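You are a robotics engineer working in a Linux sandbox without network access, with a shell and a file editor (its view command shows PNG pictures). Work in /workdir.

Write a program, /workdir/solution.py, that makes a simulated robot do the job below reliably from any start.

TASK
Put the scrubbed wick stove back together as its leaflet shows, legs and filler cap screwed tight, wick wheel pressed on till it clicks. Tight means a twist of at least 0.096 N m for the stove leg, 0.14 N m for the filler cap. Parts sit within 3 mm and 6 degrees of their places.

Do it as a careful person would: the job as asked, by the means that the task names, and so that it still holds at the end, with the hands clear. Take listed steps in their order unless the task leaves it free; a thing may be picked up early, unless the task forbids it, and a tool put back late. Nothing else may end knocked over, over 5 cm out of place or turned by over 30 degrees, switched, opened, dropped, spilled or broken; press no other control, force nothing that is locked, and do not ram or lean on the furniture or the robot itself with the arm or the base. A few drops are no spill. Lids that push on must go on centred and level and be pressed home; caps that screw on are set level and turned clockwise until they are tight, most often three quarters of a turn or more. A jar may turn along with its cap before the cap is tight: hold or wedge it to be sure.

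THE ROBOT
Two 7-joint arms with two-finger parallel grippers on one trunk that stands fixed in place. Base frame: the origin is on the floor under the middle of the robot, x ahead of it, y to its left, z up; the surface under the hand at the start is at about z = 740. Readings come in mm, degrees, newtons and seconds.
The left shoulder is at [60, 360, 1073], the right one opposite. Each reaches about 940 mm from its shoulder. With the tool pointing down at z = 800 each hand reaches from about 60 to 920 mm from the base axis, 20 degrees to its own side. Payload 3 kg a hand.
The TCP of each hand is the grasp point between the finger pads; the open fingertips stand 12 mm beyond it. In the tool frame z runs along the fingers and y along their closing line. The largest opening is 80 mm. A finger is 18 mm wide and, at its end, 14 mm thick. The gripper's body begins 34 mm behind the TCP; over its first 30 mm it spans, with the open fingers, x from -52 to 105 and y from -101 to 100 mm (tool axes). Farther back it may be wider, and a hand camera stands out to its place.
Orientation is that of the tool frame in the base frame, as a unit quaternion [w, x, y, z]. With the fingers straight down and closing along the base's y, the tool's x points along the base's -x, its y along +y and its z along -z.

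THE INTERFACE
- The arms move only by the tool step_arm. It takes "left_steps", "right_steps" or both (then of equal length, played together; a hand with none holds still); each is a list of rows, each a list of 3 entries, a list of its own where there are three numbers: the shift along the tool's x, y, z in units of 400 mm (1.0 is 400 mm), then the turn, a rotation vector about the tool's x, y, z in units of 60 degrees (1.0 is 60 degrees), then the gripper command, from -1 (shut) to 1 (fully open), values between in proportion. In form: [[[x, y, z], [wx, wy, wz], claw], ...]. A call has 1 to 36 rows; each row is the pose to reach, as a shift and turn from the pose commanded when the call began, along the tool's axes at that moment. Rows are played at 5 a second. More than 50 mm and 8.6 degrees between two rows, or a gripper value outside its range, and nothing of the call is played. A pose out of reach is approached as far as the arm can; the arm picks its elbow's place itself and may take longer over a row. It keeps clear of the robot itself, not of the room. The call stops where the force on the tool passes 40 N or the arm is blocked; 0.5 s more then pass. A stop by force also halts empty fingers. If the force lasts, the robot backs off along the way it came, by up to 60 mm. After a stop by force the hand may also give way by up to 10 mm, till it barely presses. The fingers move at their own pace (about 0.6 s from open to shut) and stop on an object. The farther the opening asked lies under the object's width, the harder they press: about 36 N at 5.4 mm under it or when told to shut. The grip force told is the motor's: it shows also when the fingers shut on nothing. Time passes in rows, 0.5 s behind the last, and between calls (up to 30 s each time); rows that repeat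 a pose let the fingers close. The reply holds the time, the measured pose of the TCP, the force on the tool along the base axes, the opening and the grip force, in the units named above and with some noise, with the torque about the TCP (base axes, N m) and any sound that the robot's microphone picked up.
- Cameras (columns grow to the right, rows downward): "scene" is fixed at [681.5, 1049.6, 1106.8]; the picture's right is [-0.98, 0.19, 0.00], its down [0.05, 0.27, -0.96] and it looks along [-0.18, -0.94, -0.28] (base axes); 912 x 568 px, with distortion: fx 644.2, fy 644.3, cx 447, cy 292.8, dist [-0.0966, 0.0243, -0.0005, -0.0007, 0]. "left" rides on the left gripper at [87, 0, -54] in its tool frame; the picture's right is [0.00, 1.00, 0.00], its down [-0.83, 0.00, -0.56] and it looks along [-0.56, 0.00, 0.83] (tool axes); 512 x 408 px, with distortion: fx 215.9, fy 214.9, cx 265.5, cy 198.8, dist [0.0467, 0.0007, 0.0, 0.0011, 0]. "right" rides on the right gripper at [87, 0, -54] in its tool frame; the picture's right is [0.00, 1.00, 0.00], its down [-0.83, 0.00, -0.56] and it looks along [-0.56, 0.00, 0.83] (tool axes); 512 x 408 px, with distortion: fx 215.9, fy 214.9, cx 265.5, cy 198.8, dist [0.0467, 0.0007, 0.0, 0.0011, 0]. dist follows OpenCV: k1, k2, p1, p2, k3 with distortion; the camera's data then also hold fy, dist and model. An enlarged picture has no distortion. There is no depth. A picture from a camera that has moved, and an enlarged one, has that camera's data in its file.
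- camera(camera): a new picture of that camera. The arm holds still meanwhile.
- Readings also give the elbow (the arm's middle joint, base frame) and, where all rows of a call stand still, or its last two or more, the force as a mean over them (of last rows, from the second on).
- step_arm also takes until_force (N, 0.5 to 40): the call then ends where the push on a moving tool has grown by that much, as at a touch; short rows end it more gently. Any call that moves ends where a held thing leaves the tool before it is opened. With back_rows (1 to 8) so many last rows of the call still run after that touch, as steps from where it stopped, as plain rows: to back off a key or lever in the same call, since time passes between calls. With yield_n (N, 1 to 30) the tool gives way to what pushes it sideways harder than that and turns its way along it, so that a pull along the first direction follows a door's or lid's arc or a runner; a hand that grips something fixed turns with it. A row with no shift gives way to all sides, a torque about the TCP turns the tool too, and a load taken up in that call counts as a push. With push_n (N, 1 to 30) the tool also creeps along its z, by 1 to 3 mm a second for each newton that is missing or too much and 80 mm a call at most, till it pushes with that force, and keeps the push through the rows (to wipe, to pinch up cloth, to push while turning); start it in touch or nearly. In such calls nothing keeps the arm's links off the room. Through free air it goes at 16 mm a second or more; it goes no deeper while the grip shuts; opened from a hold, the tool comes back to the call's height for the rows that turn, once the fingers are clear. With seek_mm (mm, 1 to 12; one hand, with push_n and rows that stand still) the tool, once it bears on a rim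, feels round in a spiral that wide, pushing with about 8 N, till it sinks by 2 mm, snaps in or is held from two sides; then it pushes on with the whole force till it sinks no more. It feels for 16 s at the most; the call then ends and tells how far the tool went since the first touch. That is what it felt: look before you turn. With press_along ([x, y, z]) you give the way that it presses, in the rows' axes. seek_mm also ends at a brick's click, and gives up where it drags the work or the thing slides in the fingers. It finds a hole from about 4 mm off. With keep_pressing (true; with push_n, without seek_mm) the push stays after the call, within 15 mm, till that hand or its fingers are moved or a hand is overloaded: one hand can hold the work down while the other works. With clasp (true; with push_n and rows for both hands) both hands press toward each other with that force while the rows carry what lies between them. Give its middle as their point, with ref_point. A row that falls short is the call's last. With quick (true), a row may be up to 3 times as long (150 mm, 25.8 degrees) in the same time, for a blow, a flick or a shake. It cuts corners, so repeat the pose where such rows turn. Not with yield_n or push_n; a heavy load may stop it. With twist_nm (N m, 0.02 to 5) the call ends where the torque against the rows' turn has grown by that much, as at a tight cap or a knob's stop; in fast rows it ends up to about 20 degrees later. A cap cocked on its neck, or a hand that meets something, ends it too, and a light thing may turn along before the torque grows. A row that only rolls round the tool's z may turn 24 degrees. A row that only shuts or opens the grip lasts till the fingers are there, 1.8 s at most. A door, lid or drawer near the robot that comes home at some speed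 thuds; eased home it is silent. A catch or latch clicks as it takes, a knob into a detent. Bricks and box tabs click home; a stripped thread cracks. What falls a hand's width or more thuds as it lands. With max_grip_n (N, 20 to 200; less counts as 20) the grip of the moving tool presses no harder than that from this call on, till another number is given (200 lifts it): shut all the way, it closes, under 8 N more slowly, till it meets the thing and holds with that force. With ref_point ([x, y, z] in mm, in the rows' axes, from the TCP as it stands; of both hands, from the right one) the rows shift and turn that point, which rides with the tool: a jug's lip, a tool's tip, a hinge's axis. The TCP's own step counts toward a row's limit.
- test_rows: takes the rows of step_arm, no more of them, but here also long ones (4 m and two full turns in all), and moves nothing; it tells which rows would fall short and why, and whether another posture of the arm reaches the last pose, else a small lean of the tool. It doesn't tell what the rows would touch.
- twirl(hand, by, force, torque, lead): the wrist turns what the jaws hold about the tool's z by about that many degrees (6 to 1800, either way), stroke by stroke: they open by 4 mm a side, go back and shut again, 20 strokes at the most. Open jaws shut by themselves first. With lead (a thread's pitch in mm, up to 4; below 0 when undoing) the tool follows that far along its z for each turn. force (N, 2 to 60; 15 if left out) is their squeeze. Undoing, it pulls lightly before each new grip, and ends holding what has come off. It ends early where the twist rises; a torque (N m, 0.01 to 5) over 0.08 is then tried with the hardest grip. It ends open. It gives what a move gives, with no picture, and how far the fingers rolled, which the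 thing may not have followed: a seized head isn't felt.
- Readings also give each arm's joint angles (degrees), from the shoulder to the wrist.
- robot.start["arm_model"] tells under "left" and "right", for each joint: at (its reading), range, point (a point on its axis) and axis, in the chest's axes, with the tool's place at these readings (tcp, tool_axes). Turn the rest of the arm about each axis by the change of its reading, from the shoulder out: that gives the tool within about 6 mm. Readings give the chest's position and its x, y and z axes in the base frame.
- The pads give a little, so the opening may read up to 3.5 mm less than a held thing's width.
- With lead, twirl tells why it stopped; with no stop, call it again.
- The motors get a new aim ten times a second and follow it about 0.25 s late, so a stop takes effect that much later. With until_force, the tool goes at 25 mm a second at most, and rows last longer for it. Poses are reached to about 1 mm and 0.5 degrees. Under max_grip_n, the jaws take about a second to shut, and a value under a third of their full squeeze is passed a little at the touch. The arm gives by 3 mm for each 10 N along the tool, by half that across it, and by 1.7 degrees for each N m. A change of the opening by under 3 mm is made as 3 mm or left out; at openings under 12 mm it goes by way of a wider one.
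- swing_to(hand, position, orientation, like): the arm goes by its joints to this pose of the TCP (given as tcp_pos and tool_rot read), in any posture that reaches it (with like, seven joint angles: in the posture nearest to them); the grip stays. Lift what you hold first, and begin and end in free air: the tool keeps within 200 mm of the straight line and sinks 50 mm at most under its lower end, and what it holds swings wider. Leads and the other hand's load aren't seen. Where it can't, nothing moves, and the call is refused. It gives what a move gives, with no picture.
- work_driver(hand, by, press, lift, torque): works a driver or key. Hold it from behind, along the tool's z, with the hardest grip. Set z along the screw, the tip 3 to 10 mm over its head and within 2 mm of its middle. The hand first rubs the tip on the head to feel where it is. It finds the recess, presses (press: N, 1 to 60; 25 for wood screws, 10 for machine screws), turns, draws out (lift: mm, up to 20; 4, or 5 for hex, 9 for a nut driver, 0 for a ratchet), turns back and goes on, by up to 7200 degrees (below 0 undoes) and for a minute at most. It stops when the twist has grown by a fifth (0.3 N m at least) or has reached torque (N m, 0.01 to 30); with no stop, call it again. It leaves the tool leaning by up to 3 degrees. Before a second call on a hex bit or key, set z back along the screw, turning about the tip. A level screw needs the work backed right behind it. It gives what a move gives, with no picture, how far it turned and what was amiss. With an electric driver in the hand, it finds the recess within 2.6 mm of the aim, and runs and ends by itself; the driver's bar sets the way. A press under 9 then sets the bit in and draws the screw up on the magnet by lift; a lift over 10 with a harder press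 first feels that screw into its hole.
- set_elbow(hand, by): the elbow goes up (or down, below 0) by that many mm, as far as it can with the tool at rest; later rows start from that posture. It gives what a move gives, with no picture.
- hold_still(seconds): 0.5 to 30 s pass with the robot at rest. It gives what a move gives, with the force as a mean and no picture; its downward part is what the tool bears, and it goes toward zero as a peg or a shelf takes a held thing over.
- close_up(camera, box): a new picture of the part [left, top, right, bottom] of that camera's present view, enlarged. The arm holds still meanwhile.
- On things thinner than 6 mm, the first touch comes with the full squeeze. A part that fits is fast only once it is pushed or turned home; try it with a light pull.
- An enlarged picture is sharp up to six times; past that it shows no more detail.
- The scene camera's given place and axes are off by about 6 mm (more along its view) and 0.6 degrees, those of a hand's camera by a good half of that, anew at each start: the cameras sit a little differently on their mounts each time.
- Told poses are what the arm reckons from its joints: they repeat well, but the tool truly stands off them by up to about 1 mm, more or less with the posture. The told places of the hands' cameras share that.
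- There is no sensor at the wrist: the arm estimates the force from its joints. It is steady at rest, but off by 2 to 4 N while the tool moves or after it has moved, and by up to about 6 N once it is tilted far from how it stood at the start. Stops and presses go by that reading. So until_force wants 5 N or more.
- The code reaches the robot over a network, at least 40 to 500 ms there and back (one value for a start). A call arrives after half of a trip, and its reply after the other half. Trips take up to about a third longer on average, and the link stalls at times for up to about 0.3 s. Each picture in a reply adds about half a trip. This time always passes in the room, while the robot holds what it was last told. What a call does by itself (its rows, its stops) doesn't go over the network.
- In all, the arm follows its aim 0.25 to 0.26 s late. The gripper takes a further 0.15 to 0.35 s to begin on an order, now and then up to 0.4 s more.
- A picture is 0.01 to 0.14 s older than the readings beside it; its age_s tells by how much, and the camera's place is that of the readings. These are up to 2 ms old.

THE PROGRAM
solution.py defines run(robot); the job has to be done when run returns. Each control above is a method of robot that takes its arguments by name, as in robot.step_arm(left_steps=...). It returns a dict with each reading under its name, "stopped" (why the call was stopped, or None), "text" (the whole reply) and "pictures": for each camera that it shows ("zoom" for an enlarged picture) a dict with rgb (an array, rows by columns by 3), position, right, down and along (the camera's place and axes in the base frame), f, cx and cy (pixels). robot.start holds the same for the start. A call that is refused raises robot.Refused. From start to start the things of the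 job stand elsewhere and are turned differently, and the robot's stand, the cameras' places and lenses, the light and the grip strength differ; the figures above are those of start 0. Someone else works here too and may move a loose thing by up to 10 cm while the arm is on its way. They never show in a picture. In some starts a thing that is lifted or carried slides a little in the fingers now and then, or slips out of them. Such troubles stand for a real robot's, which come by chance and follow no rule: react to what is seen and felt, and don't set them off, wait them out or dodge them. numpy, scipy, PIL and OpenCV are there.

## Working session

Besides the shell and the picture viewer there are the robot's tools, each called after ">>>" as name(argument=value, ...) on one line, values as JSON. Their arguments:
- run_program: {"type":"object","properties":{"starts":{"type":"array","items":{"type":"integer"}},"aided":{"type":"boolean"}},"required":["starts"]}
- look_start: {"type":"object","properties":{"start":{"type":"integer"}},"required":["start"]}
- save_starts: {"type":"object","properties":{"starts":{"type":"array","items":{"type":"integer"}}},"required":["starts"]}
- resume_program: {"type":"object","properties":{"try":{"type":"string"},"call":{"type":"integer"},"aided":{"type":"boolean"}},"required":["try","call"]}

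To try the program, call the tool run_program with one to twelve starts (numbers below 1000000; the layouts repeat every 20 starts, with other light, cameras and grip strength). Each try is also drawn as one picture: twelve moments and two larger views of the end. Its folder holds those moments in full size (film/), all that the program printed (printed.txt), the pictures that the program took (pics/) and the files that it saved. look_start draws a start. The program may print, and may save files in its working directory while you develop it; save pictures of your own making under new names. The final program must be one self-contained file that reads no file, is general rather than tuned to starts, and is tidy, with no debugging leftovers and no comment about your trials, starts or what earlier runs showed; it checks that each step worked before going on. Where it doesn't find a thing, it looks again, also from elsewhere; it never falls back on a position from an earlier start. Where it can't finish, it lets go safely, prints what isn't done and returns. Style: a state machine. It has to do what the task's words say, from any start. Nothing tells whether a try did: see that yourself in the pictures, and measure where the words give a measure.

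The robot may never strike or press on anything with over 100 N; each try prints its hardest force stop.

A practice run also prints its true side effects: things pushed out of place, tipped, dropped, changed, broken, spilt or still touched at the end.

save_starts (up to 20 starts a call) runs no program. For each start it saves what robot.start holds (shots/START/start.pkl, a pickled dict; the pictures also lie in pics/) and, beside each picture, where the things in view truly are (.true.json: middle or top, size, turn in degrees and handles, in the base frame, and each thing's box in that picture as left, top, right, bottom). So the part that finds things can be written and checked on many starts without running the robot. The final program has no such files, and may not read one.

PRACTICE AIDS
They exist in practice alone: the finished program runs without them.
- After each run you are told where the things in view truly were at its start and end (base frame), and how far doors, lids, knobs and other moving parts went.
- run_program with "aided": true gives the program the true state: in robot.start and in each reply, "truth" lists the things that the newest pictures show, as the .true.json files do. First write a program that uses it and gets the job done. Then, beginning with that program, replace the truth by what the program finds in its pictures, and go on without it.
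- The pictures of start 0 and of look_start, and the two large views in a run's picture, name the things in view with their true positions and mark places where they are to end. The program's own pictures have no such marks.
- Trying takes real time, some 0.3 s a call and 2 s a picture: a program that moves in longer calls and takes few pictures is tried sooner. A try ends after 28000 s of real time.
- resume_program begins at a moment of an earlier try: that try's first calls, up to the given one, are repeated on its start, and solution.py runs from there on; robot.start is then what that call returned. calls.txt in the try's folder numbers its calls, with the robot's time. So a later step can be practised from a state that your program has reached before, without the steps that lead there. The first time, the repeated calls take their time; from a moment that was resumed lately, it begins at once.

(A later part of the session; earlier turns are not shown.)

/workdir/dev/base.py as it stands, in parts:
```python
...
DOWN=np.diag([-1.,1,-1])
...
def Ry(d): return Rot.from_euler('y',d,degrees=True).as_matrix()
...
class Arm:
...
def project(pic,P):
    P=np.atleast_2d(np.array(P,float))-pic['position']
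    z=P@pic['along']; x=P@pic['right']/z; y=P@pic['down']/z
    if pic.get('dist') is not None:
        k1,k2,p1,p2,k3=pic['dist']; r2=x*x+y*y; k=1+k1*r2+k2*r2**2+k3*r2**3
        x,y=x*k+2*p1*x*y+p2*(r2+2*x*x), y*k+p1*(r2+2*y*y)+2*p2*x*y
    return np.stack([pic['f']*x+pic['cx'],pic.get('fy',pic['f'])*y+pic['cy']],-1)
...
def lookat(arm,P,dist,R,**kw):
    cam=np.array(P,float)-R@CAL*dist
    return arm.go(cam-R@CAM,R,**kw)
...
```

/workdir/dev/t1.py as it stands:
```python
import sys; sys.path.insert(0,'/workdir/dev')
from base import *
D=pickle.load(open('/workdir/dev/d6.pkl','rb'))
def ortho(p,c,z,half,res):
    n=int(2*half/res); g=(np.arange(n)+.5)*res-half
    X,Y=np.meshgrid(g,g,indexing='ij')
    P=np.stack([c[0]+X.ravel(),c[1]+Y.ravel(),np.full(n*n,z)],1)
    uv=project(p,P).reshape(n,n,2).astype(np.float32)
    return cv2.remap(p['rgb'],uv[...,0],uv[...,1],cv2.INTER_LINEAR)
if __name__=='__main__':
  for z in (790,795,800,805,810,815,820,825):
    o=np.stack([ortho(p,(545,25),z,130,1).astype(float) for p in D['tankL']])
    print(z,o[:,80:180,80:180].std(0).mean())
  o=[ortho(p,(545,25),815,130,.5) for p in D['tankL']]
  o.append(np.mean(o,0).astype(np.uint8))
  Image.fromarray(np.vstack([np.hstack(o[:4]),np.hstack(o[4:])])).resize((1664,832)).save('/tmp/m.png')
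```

View /tmp/m.png

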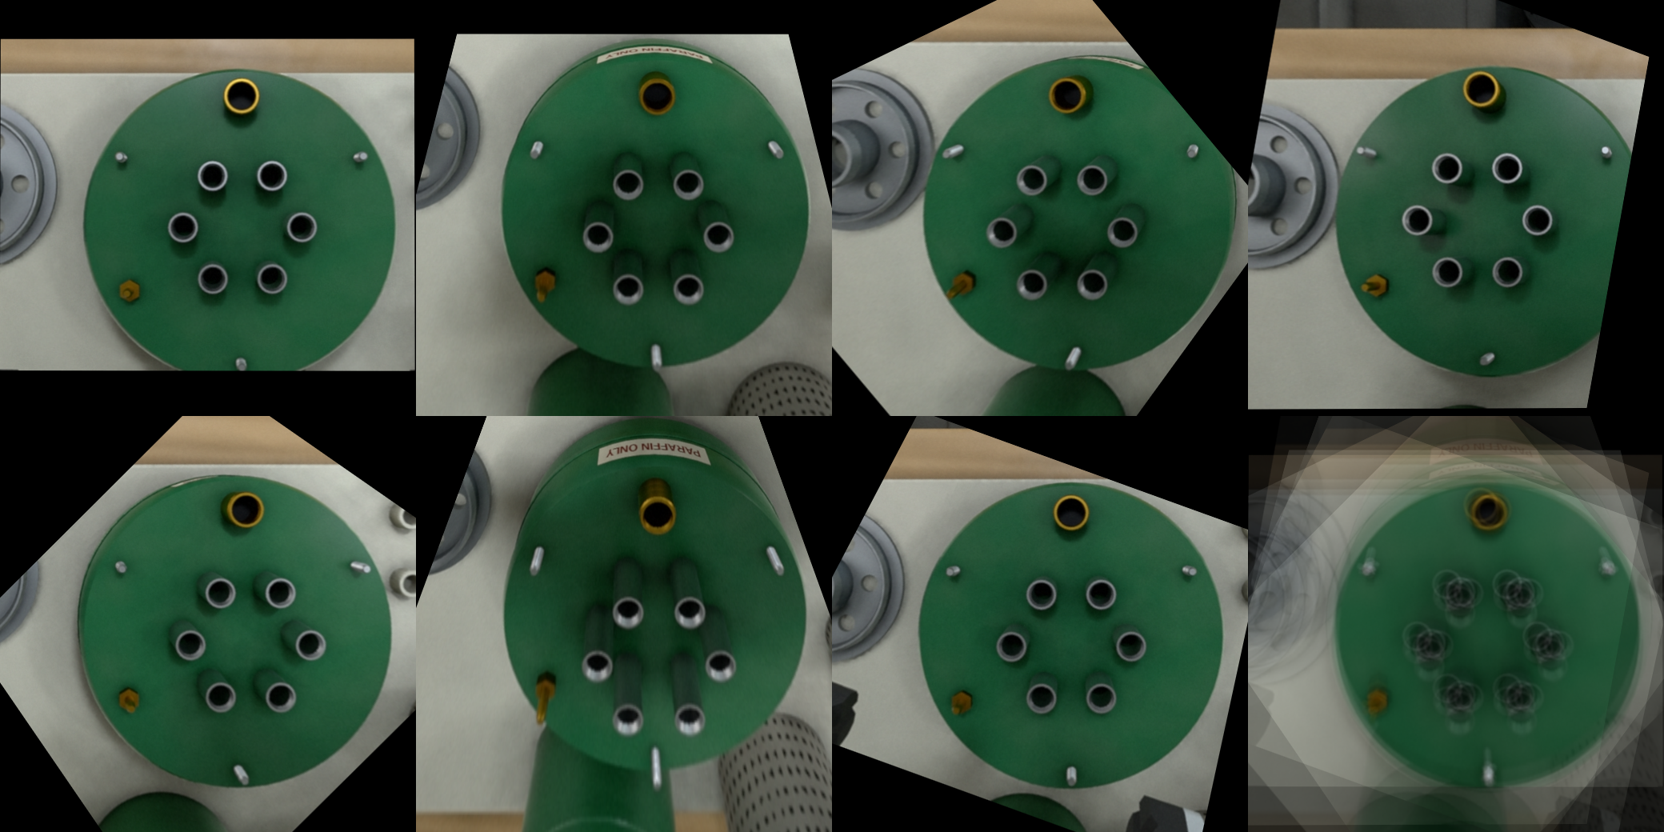

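```bash
cd /workdir; cat > dev/meas.py <<'E'
import sys; sys.path.insert(0,'/workdir/dev')
import numpy as np, cv2, pickle
from scipy.spatial.transform import Rotation as Rot
from PIL import Image
def rv(w): return cv2.Rodrigues(np.radians(np.asarray(w,float)))[0]
class V:
    def __init__(s,pic):
        s.rgb=pic['rgb']; s.img=cv2.GaussianBlur(pic['rgb'].astype(np.float32),(0,0),0.8)
        s.A0=np.array([pic['right'],pic['down'],pic['along']]).T; u,_,vt=np.linalg.svd(s.A0); s.A0=u@vt
        s.p0=np.array(pic['position'],float); s.f=pic['f']; s.c=np.array([pic['cx'],pic['cy']]); s.hand=pic.get('hand')
    def pose(s,m):
        return s.p0+s.A0@m[:3], s.A0@rv(m[3:])
    def proj(s,P,m):
        p,A=s.pose(m); q=(P-p)@A
        return s.f*q[:,:2]/q[:,2:]+s.c
def samples(shape,eye,n=48):
    """shape: rings (x,y,z,r), walls (x,y,z0,z1,r), solids (x,y,z0,z1,ri,ro), lines"""
    P=[];T=[]
    for x,y,z,r in shape.get('rings',[]):
        a=np.arange(n)*2*np.pi/n
        P.append(np.stack([x+r*np.cos(a),y+r*np.sin(a),z+0*a],1)); T.append(np.stack([-np.sin(a),np.cos(a),0*a],1))
    for x,y,z0,z1,r in shape.get('walls',[]):
        d=np.hypot(eye[0]-x,eye[1]-y); b=np.arctan2(eye[1]-y,eye[0]-x); h=np.arccos(min(r/d,.999))
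        z=z0+(z1-z0)*(np.arange(8)+.5)/8
        for a in (b-h,b+h):
            P.append(np.stack([x+r*np.cos(a)+0*z,y+r*np.sin(a)+0*z,z],1)); T.append(np.tile([0,0,1.],(8,1)))
    for a,b in shape.get('lines',[]):
        a=np.array(a,float);b=np.array(b,float);t=(np.arange(8)[:,None]+.5)/8
        P.append(a+(b-a)*t); T.append(np.tile((b-a)/np.linalg.norm(b-a),(8,1)))
    return np.vstack(P),np.vstack(T)
def visible(shape,P,eye):
    ok=np.ones(len(P),bool); D=eye-P
    for x,y,z0,z1,ri,ro in shape.get('solids',[]):
        e=0.25
        dz=np.where(abs(D[:,2])<1e-6,1e-6,D[:,2]); ta=(z0+e-P[:,2])/dz; tb=(z1-e-P[:,2])/dz
        t0=np.clip(np.minimum(ta,tb),0,1); t1=np.clip(np.maximum(ta,tb),0,1)
        q=P[:,:2]-[x,y]; d=D[:,:2]; tm=np.clip(-(q*d).sum(1)/((d*d).sum(1)+1e-9),t0,t1)
        rr=lambda t: np.linalg.norm(q+d*t[:,None],axis=1)
        ok&=~((t1>t0)&(rr(tm)<ro-e)&(np.maximum(rr(t0),rr(t1))>(ri+e if ri>0 else -1)))
    return ok
def edges(v,uv,nrm,rng):
    s=np.arange(-rng-1,rng+1.01,0.5); tg=nrm[:,::-1]*[-1,1]
    prof=0
    for k in (-1.5,0,1.5):
        g=(uv[:,None]+nrm[:,None]*s[None,:,None]+k*tg[:,None]).astype(np.float32)
        prof=prof+cv2.remap(v.img,g[...,0],g[...,1],cv2.INTER_LINEAR,borderMode=cv2.BORDER_REPLICATE)/3
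    d=np.linalg.norm(prof[:,2:]-prof[:,:-2],axis=2); s=s[1:-1]
    pk=(d[:,1:-1]>=d[:,2:])&(d[:,1:-1]>d[:,:-2])
    sc=pk*np.sqrt(d[:,1:-1])*np.exp(-.5*(s[1:-1]/(0.6*rng))**2)
    i=sc.argmax(1)+1; k=np.arange(len(uv)); a,b,c=d[k,i-1],d[k,i],d[k,i+1]
    off=s[i]+0.5*np.clip(.5*(a-c)/np.minimum(a-2*b+c,-1e-6),-.5,.5)
    return off,b*(sc.max(1)>0)
def fit(views,fn,x0,sig,ranges=(8,6,4,3,2,2),thr=3,verbose=True):
    """x0 dict; fn(x)->(shape,R,t,mount)"""
    keys=[k for k in x0 if sig.get(k,0)>0]; x=dict(x0)
    def pts(x):
        sh,R,t,m=fn(x); out=[]
        for v in views:
            eye=R.T@(v.pose(m)[0]-t); P,T=samples(sh,eye)
            out.append((v.proj(P@R.T+t,m),P,T,eye))
        return out,sh,R,t,m
    for rng in ranges:
        o,sh,R,t,m=pts(x); obs=[]
        for v,(uv,P,T,eye) in zip(views,o):
            tg=v.proj((P+.1*T)@R.T+t,m)-uv; tg/=np.linalg.norm(tg,axis=1)[:,None]+1e-12; n=tg[:,::-1]*[1,-1]
            ok=visible(sh,P,eye)&(uv[:,0]>4)&(uv[:,1]>4)&(uv[:,0]<v.img.shape[1]-5)&(uv[:,1]<v.img.shape[0]-5)
            off,st=edges(v,uv,n,rng); obs.append((ok&(st>thr),n,uv+n*off[:,None],ok,uv))
        def res(x):
            return np.concatenate([((q[0]-e)*n).sum(1)[ok] for q,(ok,n,e,_,_) in zip(pts(x)[0],obs)])
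        r0=res(x); J=np.stack([(res({**x,k:x[k]+.01})-r0)/.01 for k in keys],1)
        pr=np.array([1/sig[k] for k in keys]); d0=np.array([x[k]-x0[k] for k in keys]); dx=np.zeros(len(keys))
        for it in range(8):
            r=r0+J@dx; w=1/(1+(r/max(.5,rng/5))**2)
            H=(J*w[:,None]).T@J+np.diag(pr**2); dx=-np.linalg.solve(H,(J*w[:,None]).T@r0+pr**2*d0)
        for k,d in zip(keys,dx): x[k]+=d
    r=r0+J@dx; sd=np.sqrt(np.diag(np.linalg.inv(H)))
    if verbose: print('n',len(r),'med',np.median(abs(r)).round(2),' '.join(f'{k}={x[k]:.2f}' for k,s in zip(keys,sd)))
    return x,obs
def draw(views,obs,out='/tmp/m.png',cols=3,sc=1.2):
    ims=[]
    for v,(ok,n,e,vis,uv) in zip(views,obs):
        im=cv2.resize(v.rgb,None,fx=sc,fy=sc,interpolation=cv2.INTER_CUBIC)
        for u,o in zip(uv[vis],ok[vis]): cv2.circle(im,tuple(int(round(((a+.5)*sc-.5)*8)) for a in u),7,(255,0,255) if o else (0,255,255),-1,cv2.LINE_AA,3)
        ims.append(im)
    while len(ims)%cols: ims.append(ims[0]*0)
    Image.fromarray(np.vstack([np.hstack(ims[i:i+cols]) for i in range(0,len(ims),cols)])).save(out)
MK=['m0','m1','m2','m3','m4','m5']
def pol(r,a): return r*np.cos(np.radians(a)),r*np.sin(np.radians(a))
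E
cat > dev/t2.py <<'E'
from meas import *
D=pickle.load(open('/workdir/dev/d6.pkl','rb'))
def fn(x):
    rings=[];sol=[]
    for k in range(6):
        c=pol(x['Rt'],30+60*k); rings+=[(*c,x['zt'],x['rt'])]; sol.append((*c,0,x['zt'],6.5,x['rt']))
    c=pol(x['Rn'],x['an']); rings+=[(*c,x['zn'],x['rn'])]
    return dict(rings=rings,solids=sol),rv([0,0,x['yaw']]),np.array([x['x'],x['y'],x['z']]),np.array([x[k] for k in MK])
for tag in ('tankL','tankR'):
    vs=[V(p) for p in D[tag]]
    x=dict(x=550,y=45,z=800,yaw=0,Rt=36,zt=28,rt=9,Rn=80,an=180,zn=22,rn=11,**{k:0 for k in MK})
    # per-view search
    best=[]
    for v in vs:
        g=[]
        sh,R,t,m=fn(x); P,T=samples(sh,np.array([0,0,300.]),24)
        gx=cv2.Sobel(v.img,-1,1,0);gy=cv2.Sobel(v.img,-1,0,1)
        uv=v.proj(P+t,m); tg=v.proj(P+t+T*.1,m)-uv; tg/=np.linalg.norm(tg,axis=1)[:,None]
        for dx in np.arange(-15,15,1.):
            for dy in np.arange(-15,15,1.):
                u=np.clip(v.proj(P+t+[dx,dy,0],m).round().astype(int),0,[511,409])
                g.append((np.minimum(np.linalg.norm(gx[u[:,1],u[:,0]]*tg[:,1:]-gy[u[:,1],u[:,0]]*tg[:,:1],axis=1),150).mean(),dx,dy))
        print(max(g),v.A0[:,2].round(2))
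E
cd dev; python3 t2.py
```

```text
(np.float64(145.7102998924275), np.float64(6.0), np.float64(1.0)) [ 0.01  0.   -1.  ]
(np.float64(146.79021747970404), np.float64(3.0), np.float64(0.0)) [ 0.56  0.   -0.83]
(np.float64(141.426993644976), np.float64(4.0), np.float64(0.0)) [ 0.36 -0.43 -0.83]
(np.float64(145.97931651218695), np.float64(3.0), np.float64(-1.0)) [-0.07 -0.4  -0.91]
(np.float64(149.14423161918958), np.float64(3.0), np.float64(1.0)) [ 0.29  0.29 -0.91]
(np.float64(144.05104936148018), np.float64(0.0), np.float64(0.0)) [ 0.81 -0.   -0.58]
(np.float64(122.40685949723554), np.float64(5.0), np.float64(0.0)) [ 0.23 -0.08 -0.97]
(np.float64(132.93157151992503), np.float64(5.0), np.float64(-2.0)) [ 0. -0. -1.]
(np.float64(133.73522713642063), np.float64(1.0), np.float64(-2.0)) [ 0.56  0.   -0.83]
(np.float64(131.65708750960266), np.float64(4.0), np.float64(-4.0)) [ 0.36  0.43 -0.83]
(np.float64(133.8919098414402), np.float64(8.0), np.float64(-1.0)) [-0.07  0.41 -0.91]
(np.float64(129.60132022312297), np.float64(2.0), np.float64(1.0)) [ 0.29 -0.29 -0.91]
(np.float64(138.0979142002928), np.float64(-4.0), np.float64(-2.0)) [ 0.81 -0.   -0.58]
(np.float64(130.516644251533), np.float64(5.0), np.float64(-2.0)) [ 0.23  0.08 -0.97]
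```

```bash
cd /workdir/dev; cat > t2.py <<'E'
from meas import *
D=pickle.load(open('/workdir/dev/d6.pkl','rb'))
def fn(x):
    rings=[];sol=[]
    for k in range(6):
        c=pol(x['Rt'],30+60*k); rings+=[(*c,x['zt'],x['rt'])]; sol.append((*c,0,x['zt'],6.5,x['rt']))
    c=pol(x['Rn'],x['an']); rings+=[(*c,x['zn'],x['rn'])]
    return dict(rings=rings,solids=sol),rv([0,0,x['yaw']]),np.array([x['x'],x['y'],x['z']]),np.array([x[k] for k in MK])
M={}
for tag in ('tankL','tankR'):
    vs=[V(p) for p in D[tag]]
    x=dict(x=555.5,y=45 if tag=='tankL' else 43,z=800,yaw=0,Rt=36,zt=26 if tag=='tankL' else 24,rt=9,Rn=80,an=180,zn=18,rn=11,**{k:0 for k in MK})
    sig=dict(x=20,y=20,yaw=5,zt=10,zn=10,m0=4,m1=4,m2=4,m3=.5,m4=.5,m5=.5)
    x,obs=fit(vs,fn,x,sig,ranges=(10,8,8,6,6,5,4))
    x.update({k:x[k] for k in MK})
    sig.update(Rt=3,rt=2,Rn=5,an=5,rn=2,m0=10,m1=10,m2=10,m3=2,m4=2,m5=2)
    x,obs=fit(vs,fn,x,sig,ranges=(4,3,3,2,2))
    M[tag]=x
    draw(vs[:6],obs[:6],f'/tmp/m{tag}.png',sc=1.1)
pickle.dump(M,open('m6.pkl','wb'))
E
python3 t2.py
```

```text
n 2352 med 0.26 x=552.99 y=45.04 yaw=0.02 zt=21.61 zn=13.65 m0=-0.39 m1=-3.73 m2=2.36 m3=0.01 m4=-0.05 m5=0.05
n 2332 med 0.15 x=553.20 y=45.59 yaw=0.21 Rt=36.97 zt=22.00 rt=9.15 Rn=82.94 an=179.97 zn=16.06 rn=10.94 m0=-1.12 m1=-4.05 m2=-5.19 m3=-0.04 m4=0.09 m5=-0.11
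n 2352 med 0.32 x=554.63 y=45.25 yaw=-0.14 zt=21.77 zn=13.91 m0=3.45 m1=-0.41 m2=11.81 m3=0.00 m4=-0.22 m5=0.02
n 2335 med 0.18 x=554.96 y=45.78 yaw=-0.08 Rt=37.03 zt=22.30 rt=9.16 Rn=83.12 an=180.01 zn=16.45 rn=10.97 m0=3.24 m1=-0.65 m2=3.88 m3=-0.06 m4=-0.16 m5=-0.03
```

View /tmp/mtankL.png

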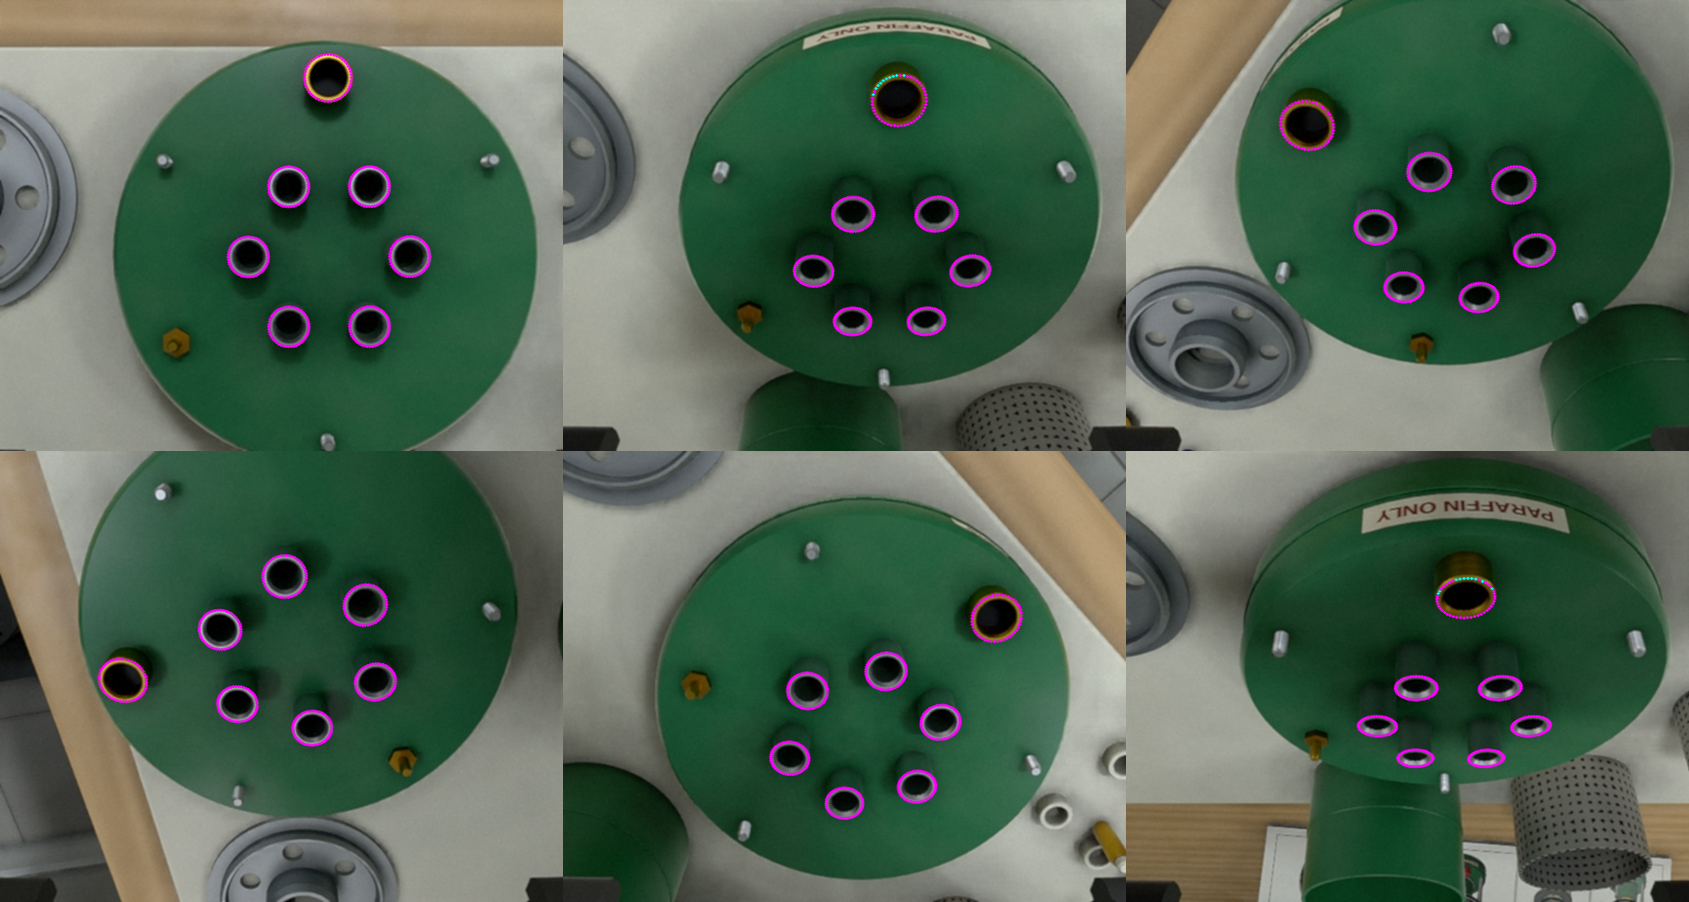

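```bash
cd /workdir/dev; cat > t3.py <<'E'
from meas import *
D=pickle.load(open('d6.pkl','rb')); M=pickle.load(open('m6.pkl','rb'))
mt={'left':np.array([M['tankL'][k] for k in MK]),'right':np.array([M['tankR'][k] for k in MK])}
ALLV=[];ALLO=[]
def go(tag,shape,x,fixed=('z',),ranges=(12,10,8,6,4,3),first=('x','y'),show=(0,1,2),r2=(6,4,3,3,2,2)):
    vs=[V(p) for p in D[tag]]; m=mt[vs[0].hand]
    x={'yaw':0,**x}
    fn=lambda x:(shape(x),rv([0,0,x['yaw']]),np.array([x['x'],x['y'],x['z']]),m)
    print(tag,end=' ')
    if first: x,obs=fit(vs,fn,x,{k:10 for k in first},ranges=ranges,verbose=False)
    x,obs=fit(vs,fn,x,{k:3 for k in x if k not in fixed},ranges=r2)
    for i in show: ALLV.append(vs[i]); ALLO.append(obs[i])
    return x
def tank(x):
    rings=[];walls=[];sol=[(0,0,-50,0,0,100)]
    for k in range(3):
        c=pol(x['Rs'],120*k); rings+=[(*c,x['zs'],x['rs']-.6)]; walls.append((*c,1,x['zs']-1,x['rs'])); rings.append((*c,x['z0'],x['rs'])); sol.append((*c,x['z0'],x['zs'],0,x['rs']))
    c=pol(x['Rw'],x['aw']); rings+=[(*c,x['zw'],x['rw']-.8)]; walls.append((*c,6,x['zw']-2,x['rw']))
    rings+=[(0,0,x['ze'],x['re'])]
    return dict(rings=rings,walls=walls,solids=sol)
if __name__=='__main__':
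    t=M['tankL']
    go('tankL',tank,dict(x=t['x'],y=t['y'],z=800,yaw=t['yaw'],Rs=88,zs=12,rs=3,z0=0,Rw=83,aw=-60,zw=18,rw=3,ze=-5,re=104),fixed=('x','y','z','yaw'),first=('Rs','Rw','aw','re'),show=(1,3,5))
    t=M['tankR']
    go('tankR',tank,dict(x=t['x'],y=t['y'],z=800,yaw=t['yaw'],Rs=88,zs=12,rs=3,z0=0,Rw=83,aw=-60,zw=18,rw=3,ze=-5,re=104),fixed=('x','y','z','yaw'),first=('Rs','Rw','aw','re'),show=())
    def trough(x):
        rings=[(0,0,x['z1'],x['r1']),(0,0,x['zh'],x['rh']),(0,0,x['zh'],x['rhi']),(0,0,x['zl'],x['rl']),(0,0,x['zl'],x['rli'])]+[(*pol(37,30+60*k),x['zf'],x['ro']) for k in range(6)]
        return dict(rings=rings,walls=[(0,0,x['zf'],x['zh']-3,x['rw'])],solids=[(0,0,0,x['zh'],x['rhi'],x['rw']),(0,0,0,x['zl'],x['rli'],x['rl'])])
    go('trough',trough,dict(x=525,y=-155,z=750,z1=3,r1=64.5,zh=24,rh=22,rhi=19,zl=11,rl=53,rli=51,zf=3,ro=6.5,rw=24.5))
    def spr(x):
        return dict(rings=[(0,0,x['z1'],x['r1']),(0,0,x['z0'],x['r1']),(0,0,x['zk'],x['rk']-.7)],walls=[(0,0,x['z1'],x['zk'],x['rk'])],solids=[(0,0,x['z0'],x['z1'],0,x['r1']),(0,0,x['z1'],x['zk'],0,x['rk'])])
    go('spreader',spr,dict(x=495,y=-280,z=750,z0=7,z1=9,r1=31,zk=25,rk=7),fixed=('z','yaw'))
    draw(ALLV,ALLO,sc=1.1)
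E
python3 t3.py
```

```text
tankL n 2586 med 0.42 Rs=90.10 zs=12.87 rs=2.78 z0=2.33 Rw=84.14 aw=-59.98 zw=16.89 rw=2.91 ze=-1.66 re=104.57
tankR n 2597 med 0.41 Rs=90.21 zs=13.07 rs=2.86 z0=2.60 Rw=84.27 aw=-59.90 zw=16.91 rw=2.89 ze=-1.46 re=104.83
trough n 1344 med 0.29 yaw=-0.12 x=525.05 y=-154.25 z1=4.34 r1=64.09 zh=24.50 rh=21.86 rhi=18.91 zl=12.48 rl=53.38 rli=51.64 zf=4.41 ro=6.87 rw=24.30
spreader n 368 med 0.4 x=494.87 y=-279.18 z0=7.64 z1=9.96 r1=31.02 zk=25.03 rk=7.00
```

View /tmp/m.png

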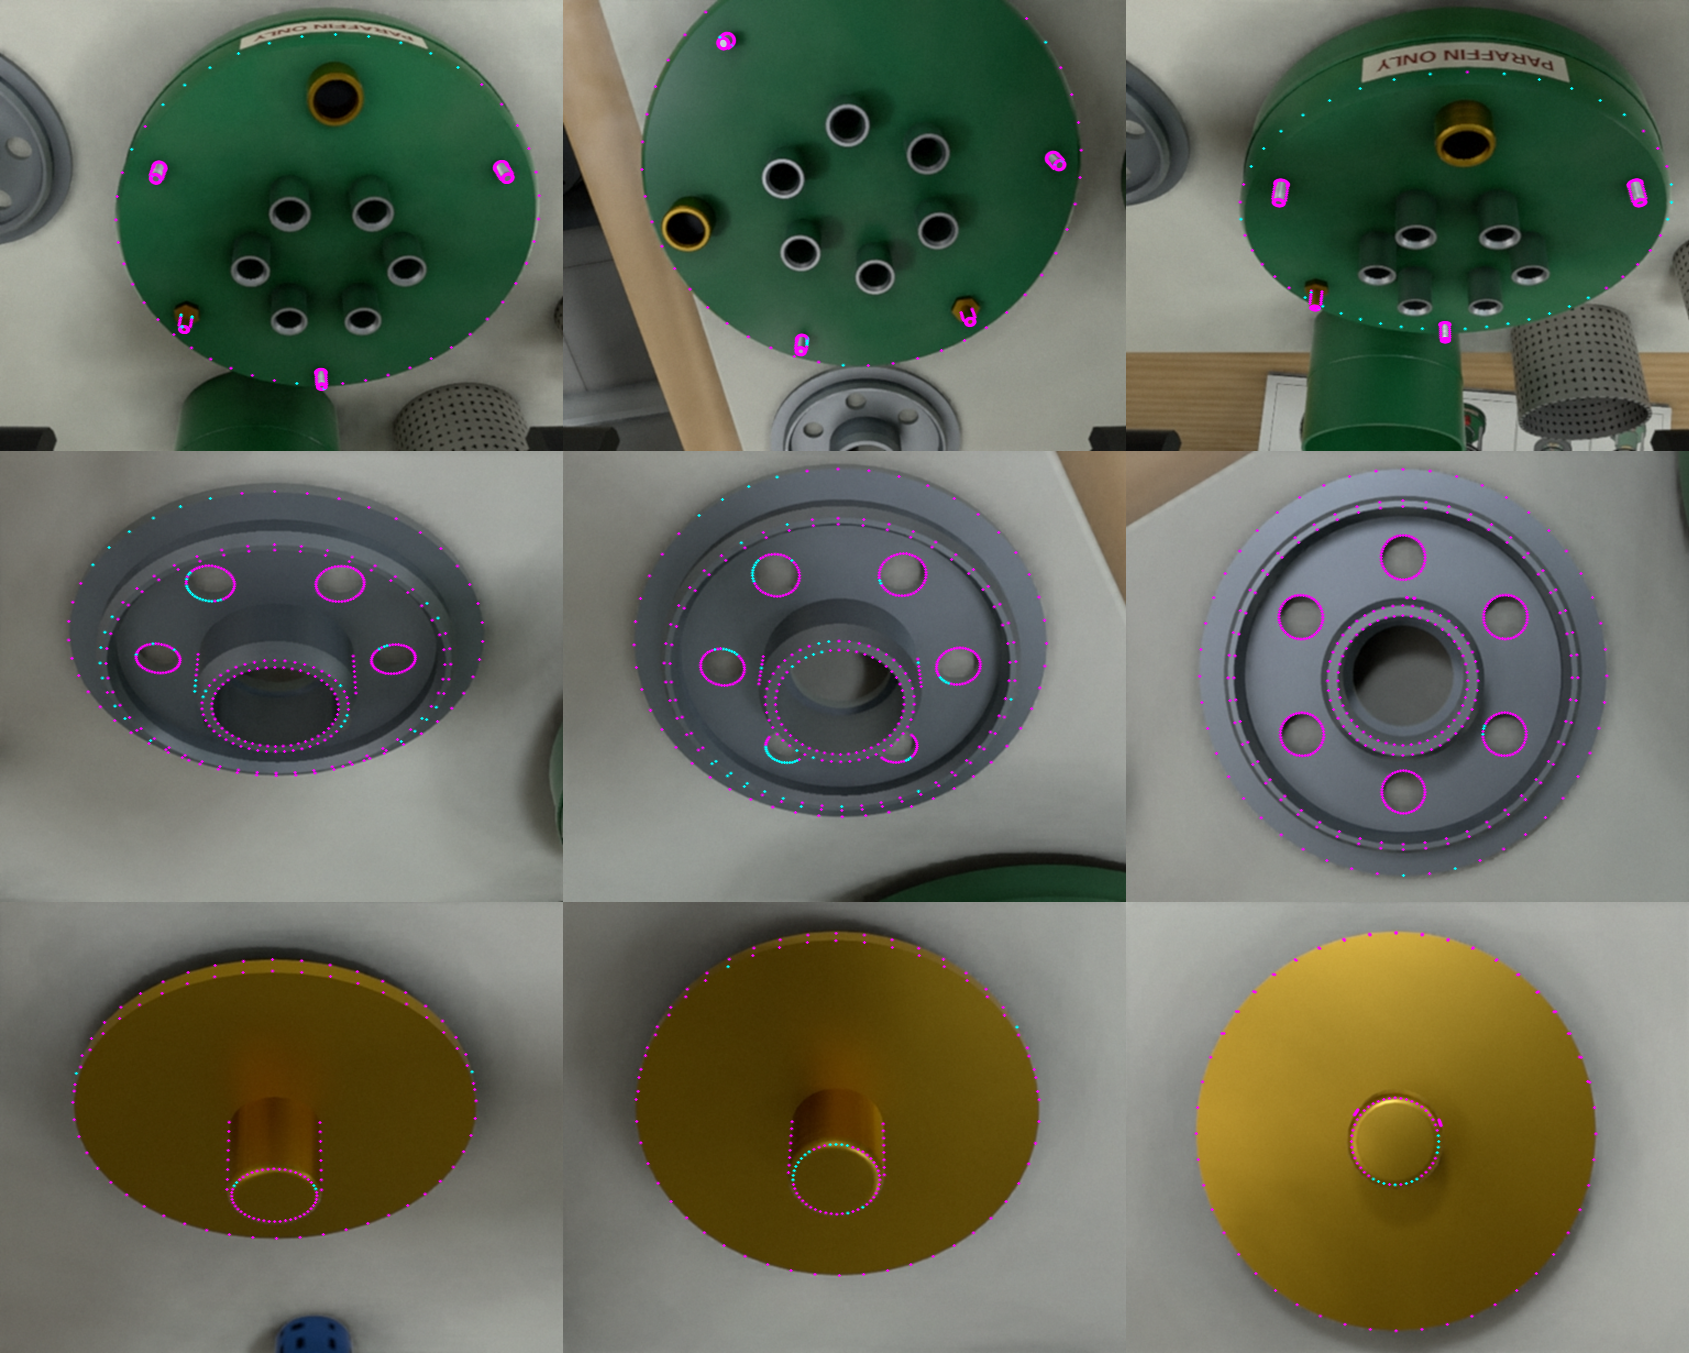

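```bash
cd /workdir/dev; cat > t4.py <<'E'
from t3 import *
def st(x):
    return dict(rings=[(0,0,x['zt'],x['r']-.8),(0,0,x['zt'],x['ri']),(0,0,x['zc'],x['r']),(0,0,0,x['rb']-.8)],walls=[(0,0,x['zc'],x['zt']-1,x['r']),(0,0,1,x['zc'],x['rb'])],solids=[(0,0,x['zc'],x['zt'],x['ri'],x['r']),(0,0,0,x['zc'],0,x['rb'])])
go('strainer',st,dict(x=571,y=-272.3,z=750,zt=21.5,r=10.7,ri=7,zc=12,rb=7.5),fixed=('z','yaw'),show=(0,1))
def cap(x):
    return dict(rings=[(0,0,x['zt'],x['r1']),(0,0,0,x['r0'])],walls=[(0,0,2,x['zt']-2,x['r'])],solids=[(0,0,0,x['zt'],0,x['r1'])])
go('cap',cap,dict(x=584,y=-378,z=750,zt=24,r=15.5,r1=14.5,r0=15),fixed=('z','yaw'),ranges=(60,40,30,20,10,6,4),show=(0,1))
def stand(x):
    L=[]
    for k in range(6):
        R=rv([0,0,60*k])
        for s in (-1,1): L.append((R@[x['ra'],s*x['w'],x['za']],R@[x['rb'],s*x['w'],x['za']]))
    return dict(rings=[(0,0,x['zt'],x['r']),(0,0,x['zt'],x['ri']),(0,0,0,x['r']),(0,0,0,x['ri'])],lines=L,solids=[(0,0,0,x['zt'],x['ri'],x['r'])])
go('stand',stand,dict(x=736,y=-363.3,z=750,yaw=-4,zt=10,r=76,ri=68,ra=40,rb=90,w=2.5,za=32),fixed=('z','ra','rb'),show=(0,2))
def tube(x):
    return dict(rings=[(0,0,x['zt'],x['r']),(0,0,x['zt'],x['ri']),(0,0,0,x['r']),(0,0,0,x['ri'])],walls=[(0,0,0,x['zt'],x['r'])],solids=[(0,0,0,x['zt'],x['ri'],x['r'])])
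go('jacket',tube,dict(x=756,y=5.7,z=750,zt=96,r=59,ri=56.5),fixed=('z','yaw'),show=(1,))
def plate(x):
    return dict(rings=[(0,0,x['zt'],x['r']),(0,0,0,x['r']),(0,0,x['zl'],x['ri']),(0,0,0,x['ri'])]+[(*pol(90,120*k),x['zf'],x['rh']) for k in range(3)],solids=[(0,0,0,x['zt'],x['r']-2.5,x['r']),(0,0,0,x['zl'],x['ri'],x['ri']+3),(0,0,0,1,x['ri'],x['r'])])
go('plate',plate,dict(x=724,y=421.5,z=750,yaw=59,zt=15,r=107.5,ri=62,zl=8,zf=2,rh=5),fixed=('z',),first=('x','y','yaw'),show=(1,))
def leg(x):
    return dict(rings=[(0,0,x['zt'],x['rp']-1.2),(0,0,x['zs'],x['r']-.8),(0,0,x['zs'],x['rp'])],walls=[(0,0,x['zs'],x['zt']-3,x['rp']),(0,0,100,x['zs']-1,x['r'])],solids=[(0,0,0,x['zs'],0,x['r']),(0,0,x['zs'],x['zt']-2,0,x['rp'])])
go('leg',leg,dict(x=494,y=400.5,z=750,zt=146,zs=135,r=9,rp=3.8),fixed=('z','yaw'),show=(1,2))
vs=[V(p) for p in D['wheel']]
for v in vs[1:]: ALLV.append(v); ALLO.append((np.zeros(0,bool),0,0,np.zeros(0,bool),np.zeros((0,2))))
draw(ALLV,ALLO,sc=.9,cols=4)
E
python3 t4.py
```

```text
strainer n 305 med 0.31 x=570.98 y=-272.32 zt=22.29 r=10.73 ri=6.72 zc=11.60 rb=7.36
cap n 29 med 0.32 x=581.17 y=-375.91 zt=23.21 r=16.04 r1=14.36 r0=15.48
stand n 599 med 0.41 yaw=-4.27 x=735.76 y=-363.16 zt=14.62 r=74.49 ri=68.07 w=3.01 za=31.95
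jacket n 412 med 0.27 x=756.05 y=5.78 zt=96.47 r=58.94 ri=56.43
plate n 838 med 0.48 yaw=58.61 x=723.16 y=421.55 zt=14.59 r=106.60 ri=61.25 zl=6.93 zf=2.73 rh=4.88
leg n 319 med 0.73 x=492.96 y=400.55 zt=146.14 zs=135.22 r=8.94 rp=3.86
```

View /tmp/m.png

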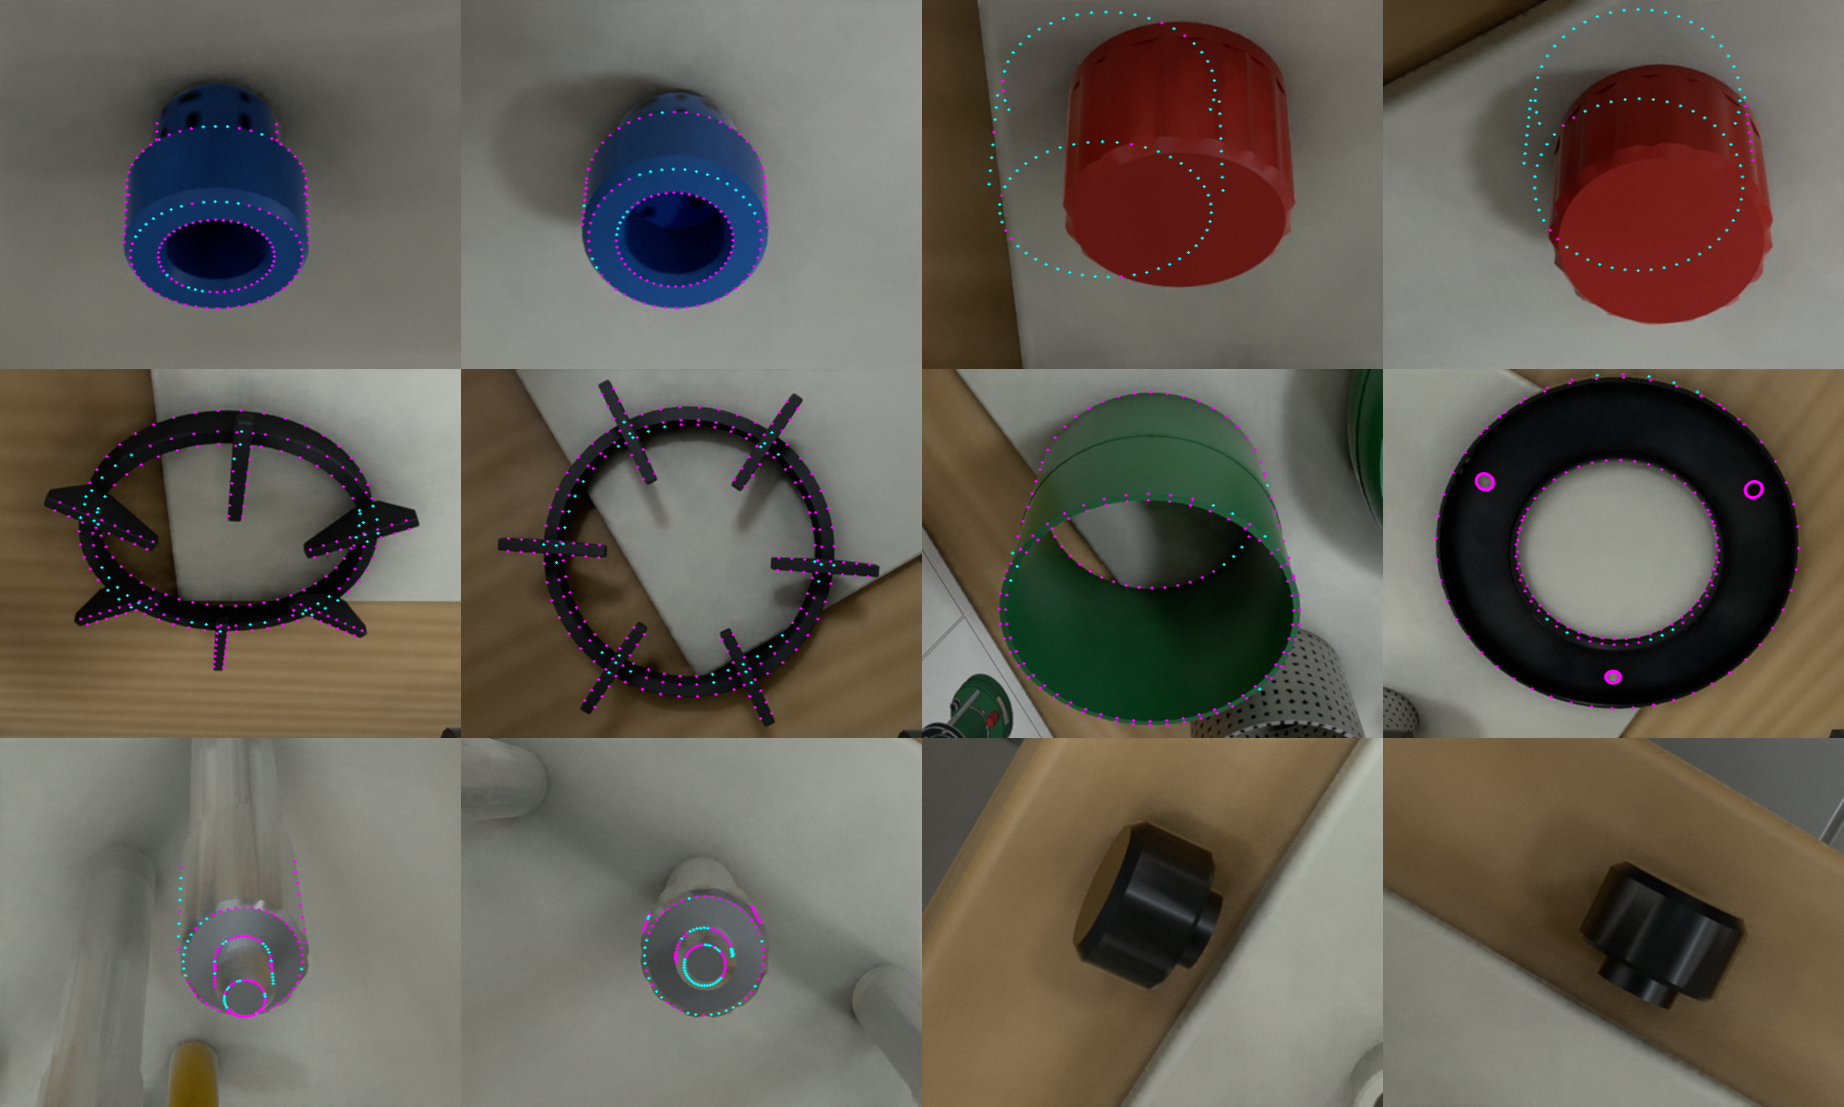

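```bash
cd /workdir/dev; cat > t5.py <<'E'
from t3 import *
def cap(x):
    return dict(rings=[(0,0,x['zt'],x['r1']),(0,0,0,x['r0'])],walls=[(0,0,2,x['zt']-2,x['r'])],solids=[(0,0,0,x['zt'],0,x['r1'])])
go('cap',cap,dict(x=586,y=-366,z=750,zt=24,r=15.5,r1=14.5,r0=15),fixed=('z','yaw'),ranges=(30,20,10,6,4),show=(0,1,2))
def wheel(x):
    return dict(rings=[(0,0,x['zt'],x['r1']),(0,0,x['zt']-x['c'],x['r']),(0,0,x['zh'],x['r']-.5),(0,0,0,x['rh'])],walls=[(0,0,x['zh'],x['zt']-2,x['r']),(0,0,0,x['zh'],x['rh'])],solids=[(0,0,x['zh'],x['zt']-x['c'],0,x['r']-.5),(0,0,0,x['zh'],0,x['rh'])])
vs=[V(p) for p in D['wheel']]; m=mt['left']
fn=lambda x:(wheel(x),rv([0,0,x['yaw']])@rv([0,x['p'],0]),np.array([x['x'],x['y'],x['z']]),m)
x=dict(x=436,y=246,z=754,yaw=0,p=-90,zt=21,r1=12.5,r=14.3,c=2,zh=5,rh=6.5)
x,obs=fit(vs,fn,x,dict(x=10,y=10,z=3,yaw=10,p=5),ranges=(50,40,30,20,10,6))
x,obs=fit(vs,fn,x,{k:3 for k in x},ranges=(10,8,6,4,3,3))
draw(ALLV+vs,ALLO+obs,sc=.8,cols=3)
E
python3 t5.py
cd ..; cat dev/base.py > solution.py; cat >> solution.py <<'E'
def run(robot):
    L=Arm(robot,'left'); R=Arm(robot,'right')
    out=[]
    for arm,ys in ((L,(330,)),(R,(-330,))):
        for y in ys:
            lookat(arm,[560,y,750],400,Ry(30)@DOWN,hold=2)
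            out.append(robot.close_up(camera=arm.h,box=[86,40,446,328])['pictures']['zoom'])
E
```

```text
cap n 151 med 0.63 x=582.60 y=-366.28 zt=24.05 r=15.55 r1=14.74 r0=15.32
n 258 med 2.26 x=432.64 y=251.31 z=754.99 yaw=6.10 p=-95.09
n 419 med 0.68 x=431.27 y=250.81 z=753.36 yaw=4.01 p=-91.22 zt=18.91 r1=11.08 r=12.66 c=-0.05 zh=3.97 rh=6.78
```

View /tmp/m.png

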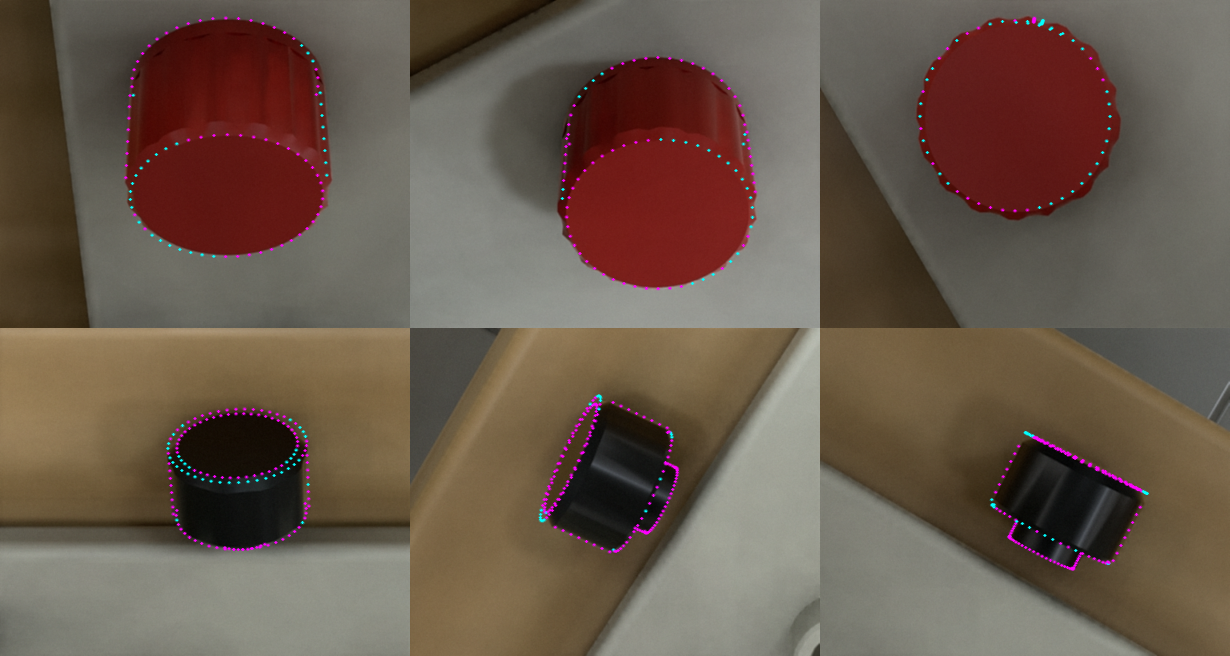

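```bash
cd /workdir; cat > dev/t6.py <<'E'
import sys; sys.path.insert(0,'/workdir/dev')
from base import *
from t1 import ortho
import json
rows=[]
for s in range(20):
    d=pickle.load(open(f'/workdir/shots/{s}/start.pkl','rb'))
    T=json.load(open(f'/workdir/shots/{s}/pics/000_scene.true.json'))['things']
    leg=[t['centre'] for t in T if t['name']=='stove leg'][0]
    c=(leg[0]+60,leg[1]-305)
    print(s,c,d['left_tcp_pos'],d['right_tcp_pos'],d['pictures']['scene']['position'])
E
python3 dev/t6.py
```

```text
0 (555.0, 45.0) [526.9, 359.6, 1039.3] [614.4, -117.8, 1055.4] [ 681.5 1049.6 1106.8]
1 (455.0, -105.0) [540.9, 248.7, 1040.3] [498.6, -233.3, 1090.1] [  27.   822.4 1247.8]
2 (505.0, -55.0) [503.4, 295.0, 1095.5] [620.4, -193.9, 1090.2] [   9.9  749.4 1254.7]
3 (455.0, -55.0) [560.0, 215.9, 1042.9] [525.1, -194.1, 1016.1] [ -40.8  827.6 1189.4]
4 (605.0, -55.0) [541.3, 319.8, 1115.8] [644.3, -260.8, 1034.7] [  43.2  706.1 1289.9]
5 (605.0, 45.0) [427.8, 362.9, 1065.4] [651.0, -104.7, 1059.1] [  -3.9  760.1 1150.7]
6 (505.0, -5.0) [486.8, 350.7, 1074.7] [480.9, -65.7, 1019.3] [  -5.3 1199.2 1346.6]
7 (505.0, -55.0) [602.3, 258.0, 1104.4] [652.2, -145.8, 1081.5] [ -96.9 1144.4 1460.4]
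8 (505.0, -55.0) [535.1, 331.5, 1073.8] [562.9, -178.6, 1094.9] [ 245.3  860.6 1324. ]
9 (505.0, -5.0) [420.5, 304.3, 1110.7] [687.4, -126.2, 1074.3] [  82.2  916.7 1189.7]
10 (555.0, 45.0) [449.7, 328.0, 1054.4] [406.9, -52.6, 1084.8] [ 311.6 1359.4 1395.6]
11 (455.0, -5.0) [481.6, 359.9, 1077.7] [542.1, -105.3, 1101.5] [ 461.3 -619.3 1728.3]
12 (505.0, -5.0) [444.3, 302.3, 1108.1] [479.2, -75.3, 1010.1] [ -34.8  735.  1357.8]
13 (455.0, -5.0) [456.8, 316.5, 1115.8] [610.4, -201.2, 1040.2] [  94.1  883.6 1129. ]
14 (555.0, 45.0) [411.0, 335.1, 1086.9] [408.0, -46.5, 1049.3] [ 110.1  932.  1324. ]
15 (455.0, -55.0) [495.5, 299.8, 1011.3] [615.8, -196.4, 1039.2] [ 316.8  984.8 1114.3]
16 (555.0, -55.0) [553.7, 295.9, 1075.8] [519.2, -142.5, 1056.5] [ -24.6  709.5 1317. ]
17 (605.0, -5.0) [507.3, 387.2, 1102.5] [564.2, -94.4, 1092.8] [ -29.1  769.4 1325. ]
18 (505.0, -5.0) [557.4, 325.5, 1056.1] [626.8, -191.8, 1107.0] [ 232.5  872.3 1285.2]
19 (455.0, -55.0) [516.1, 254.3, 1015.9] [528.3, -98.4, 1116.0] [  19.9  873.8 1254.5]
```

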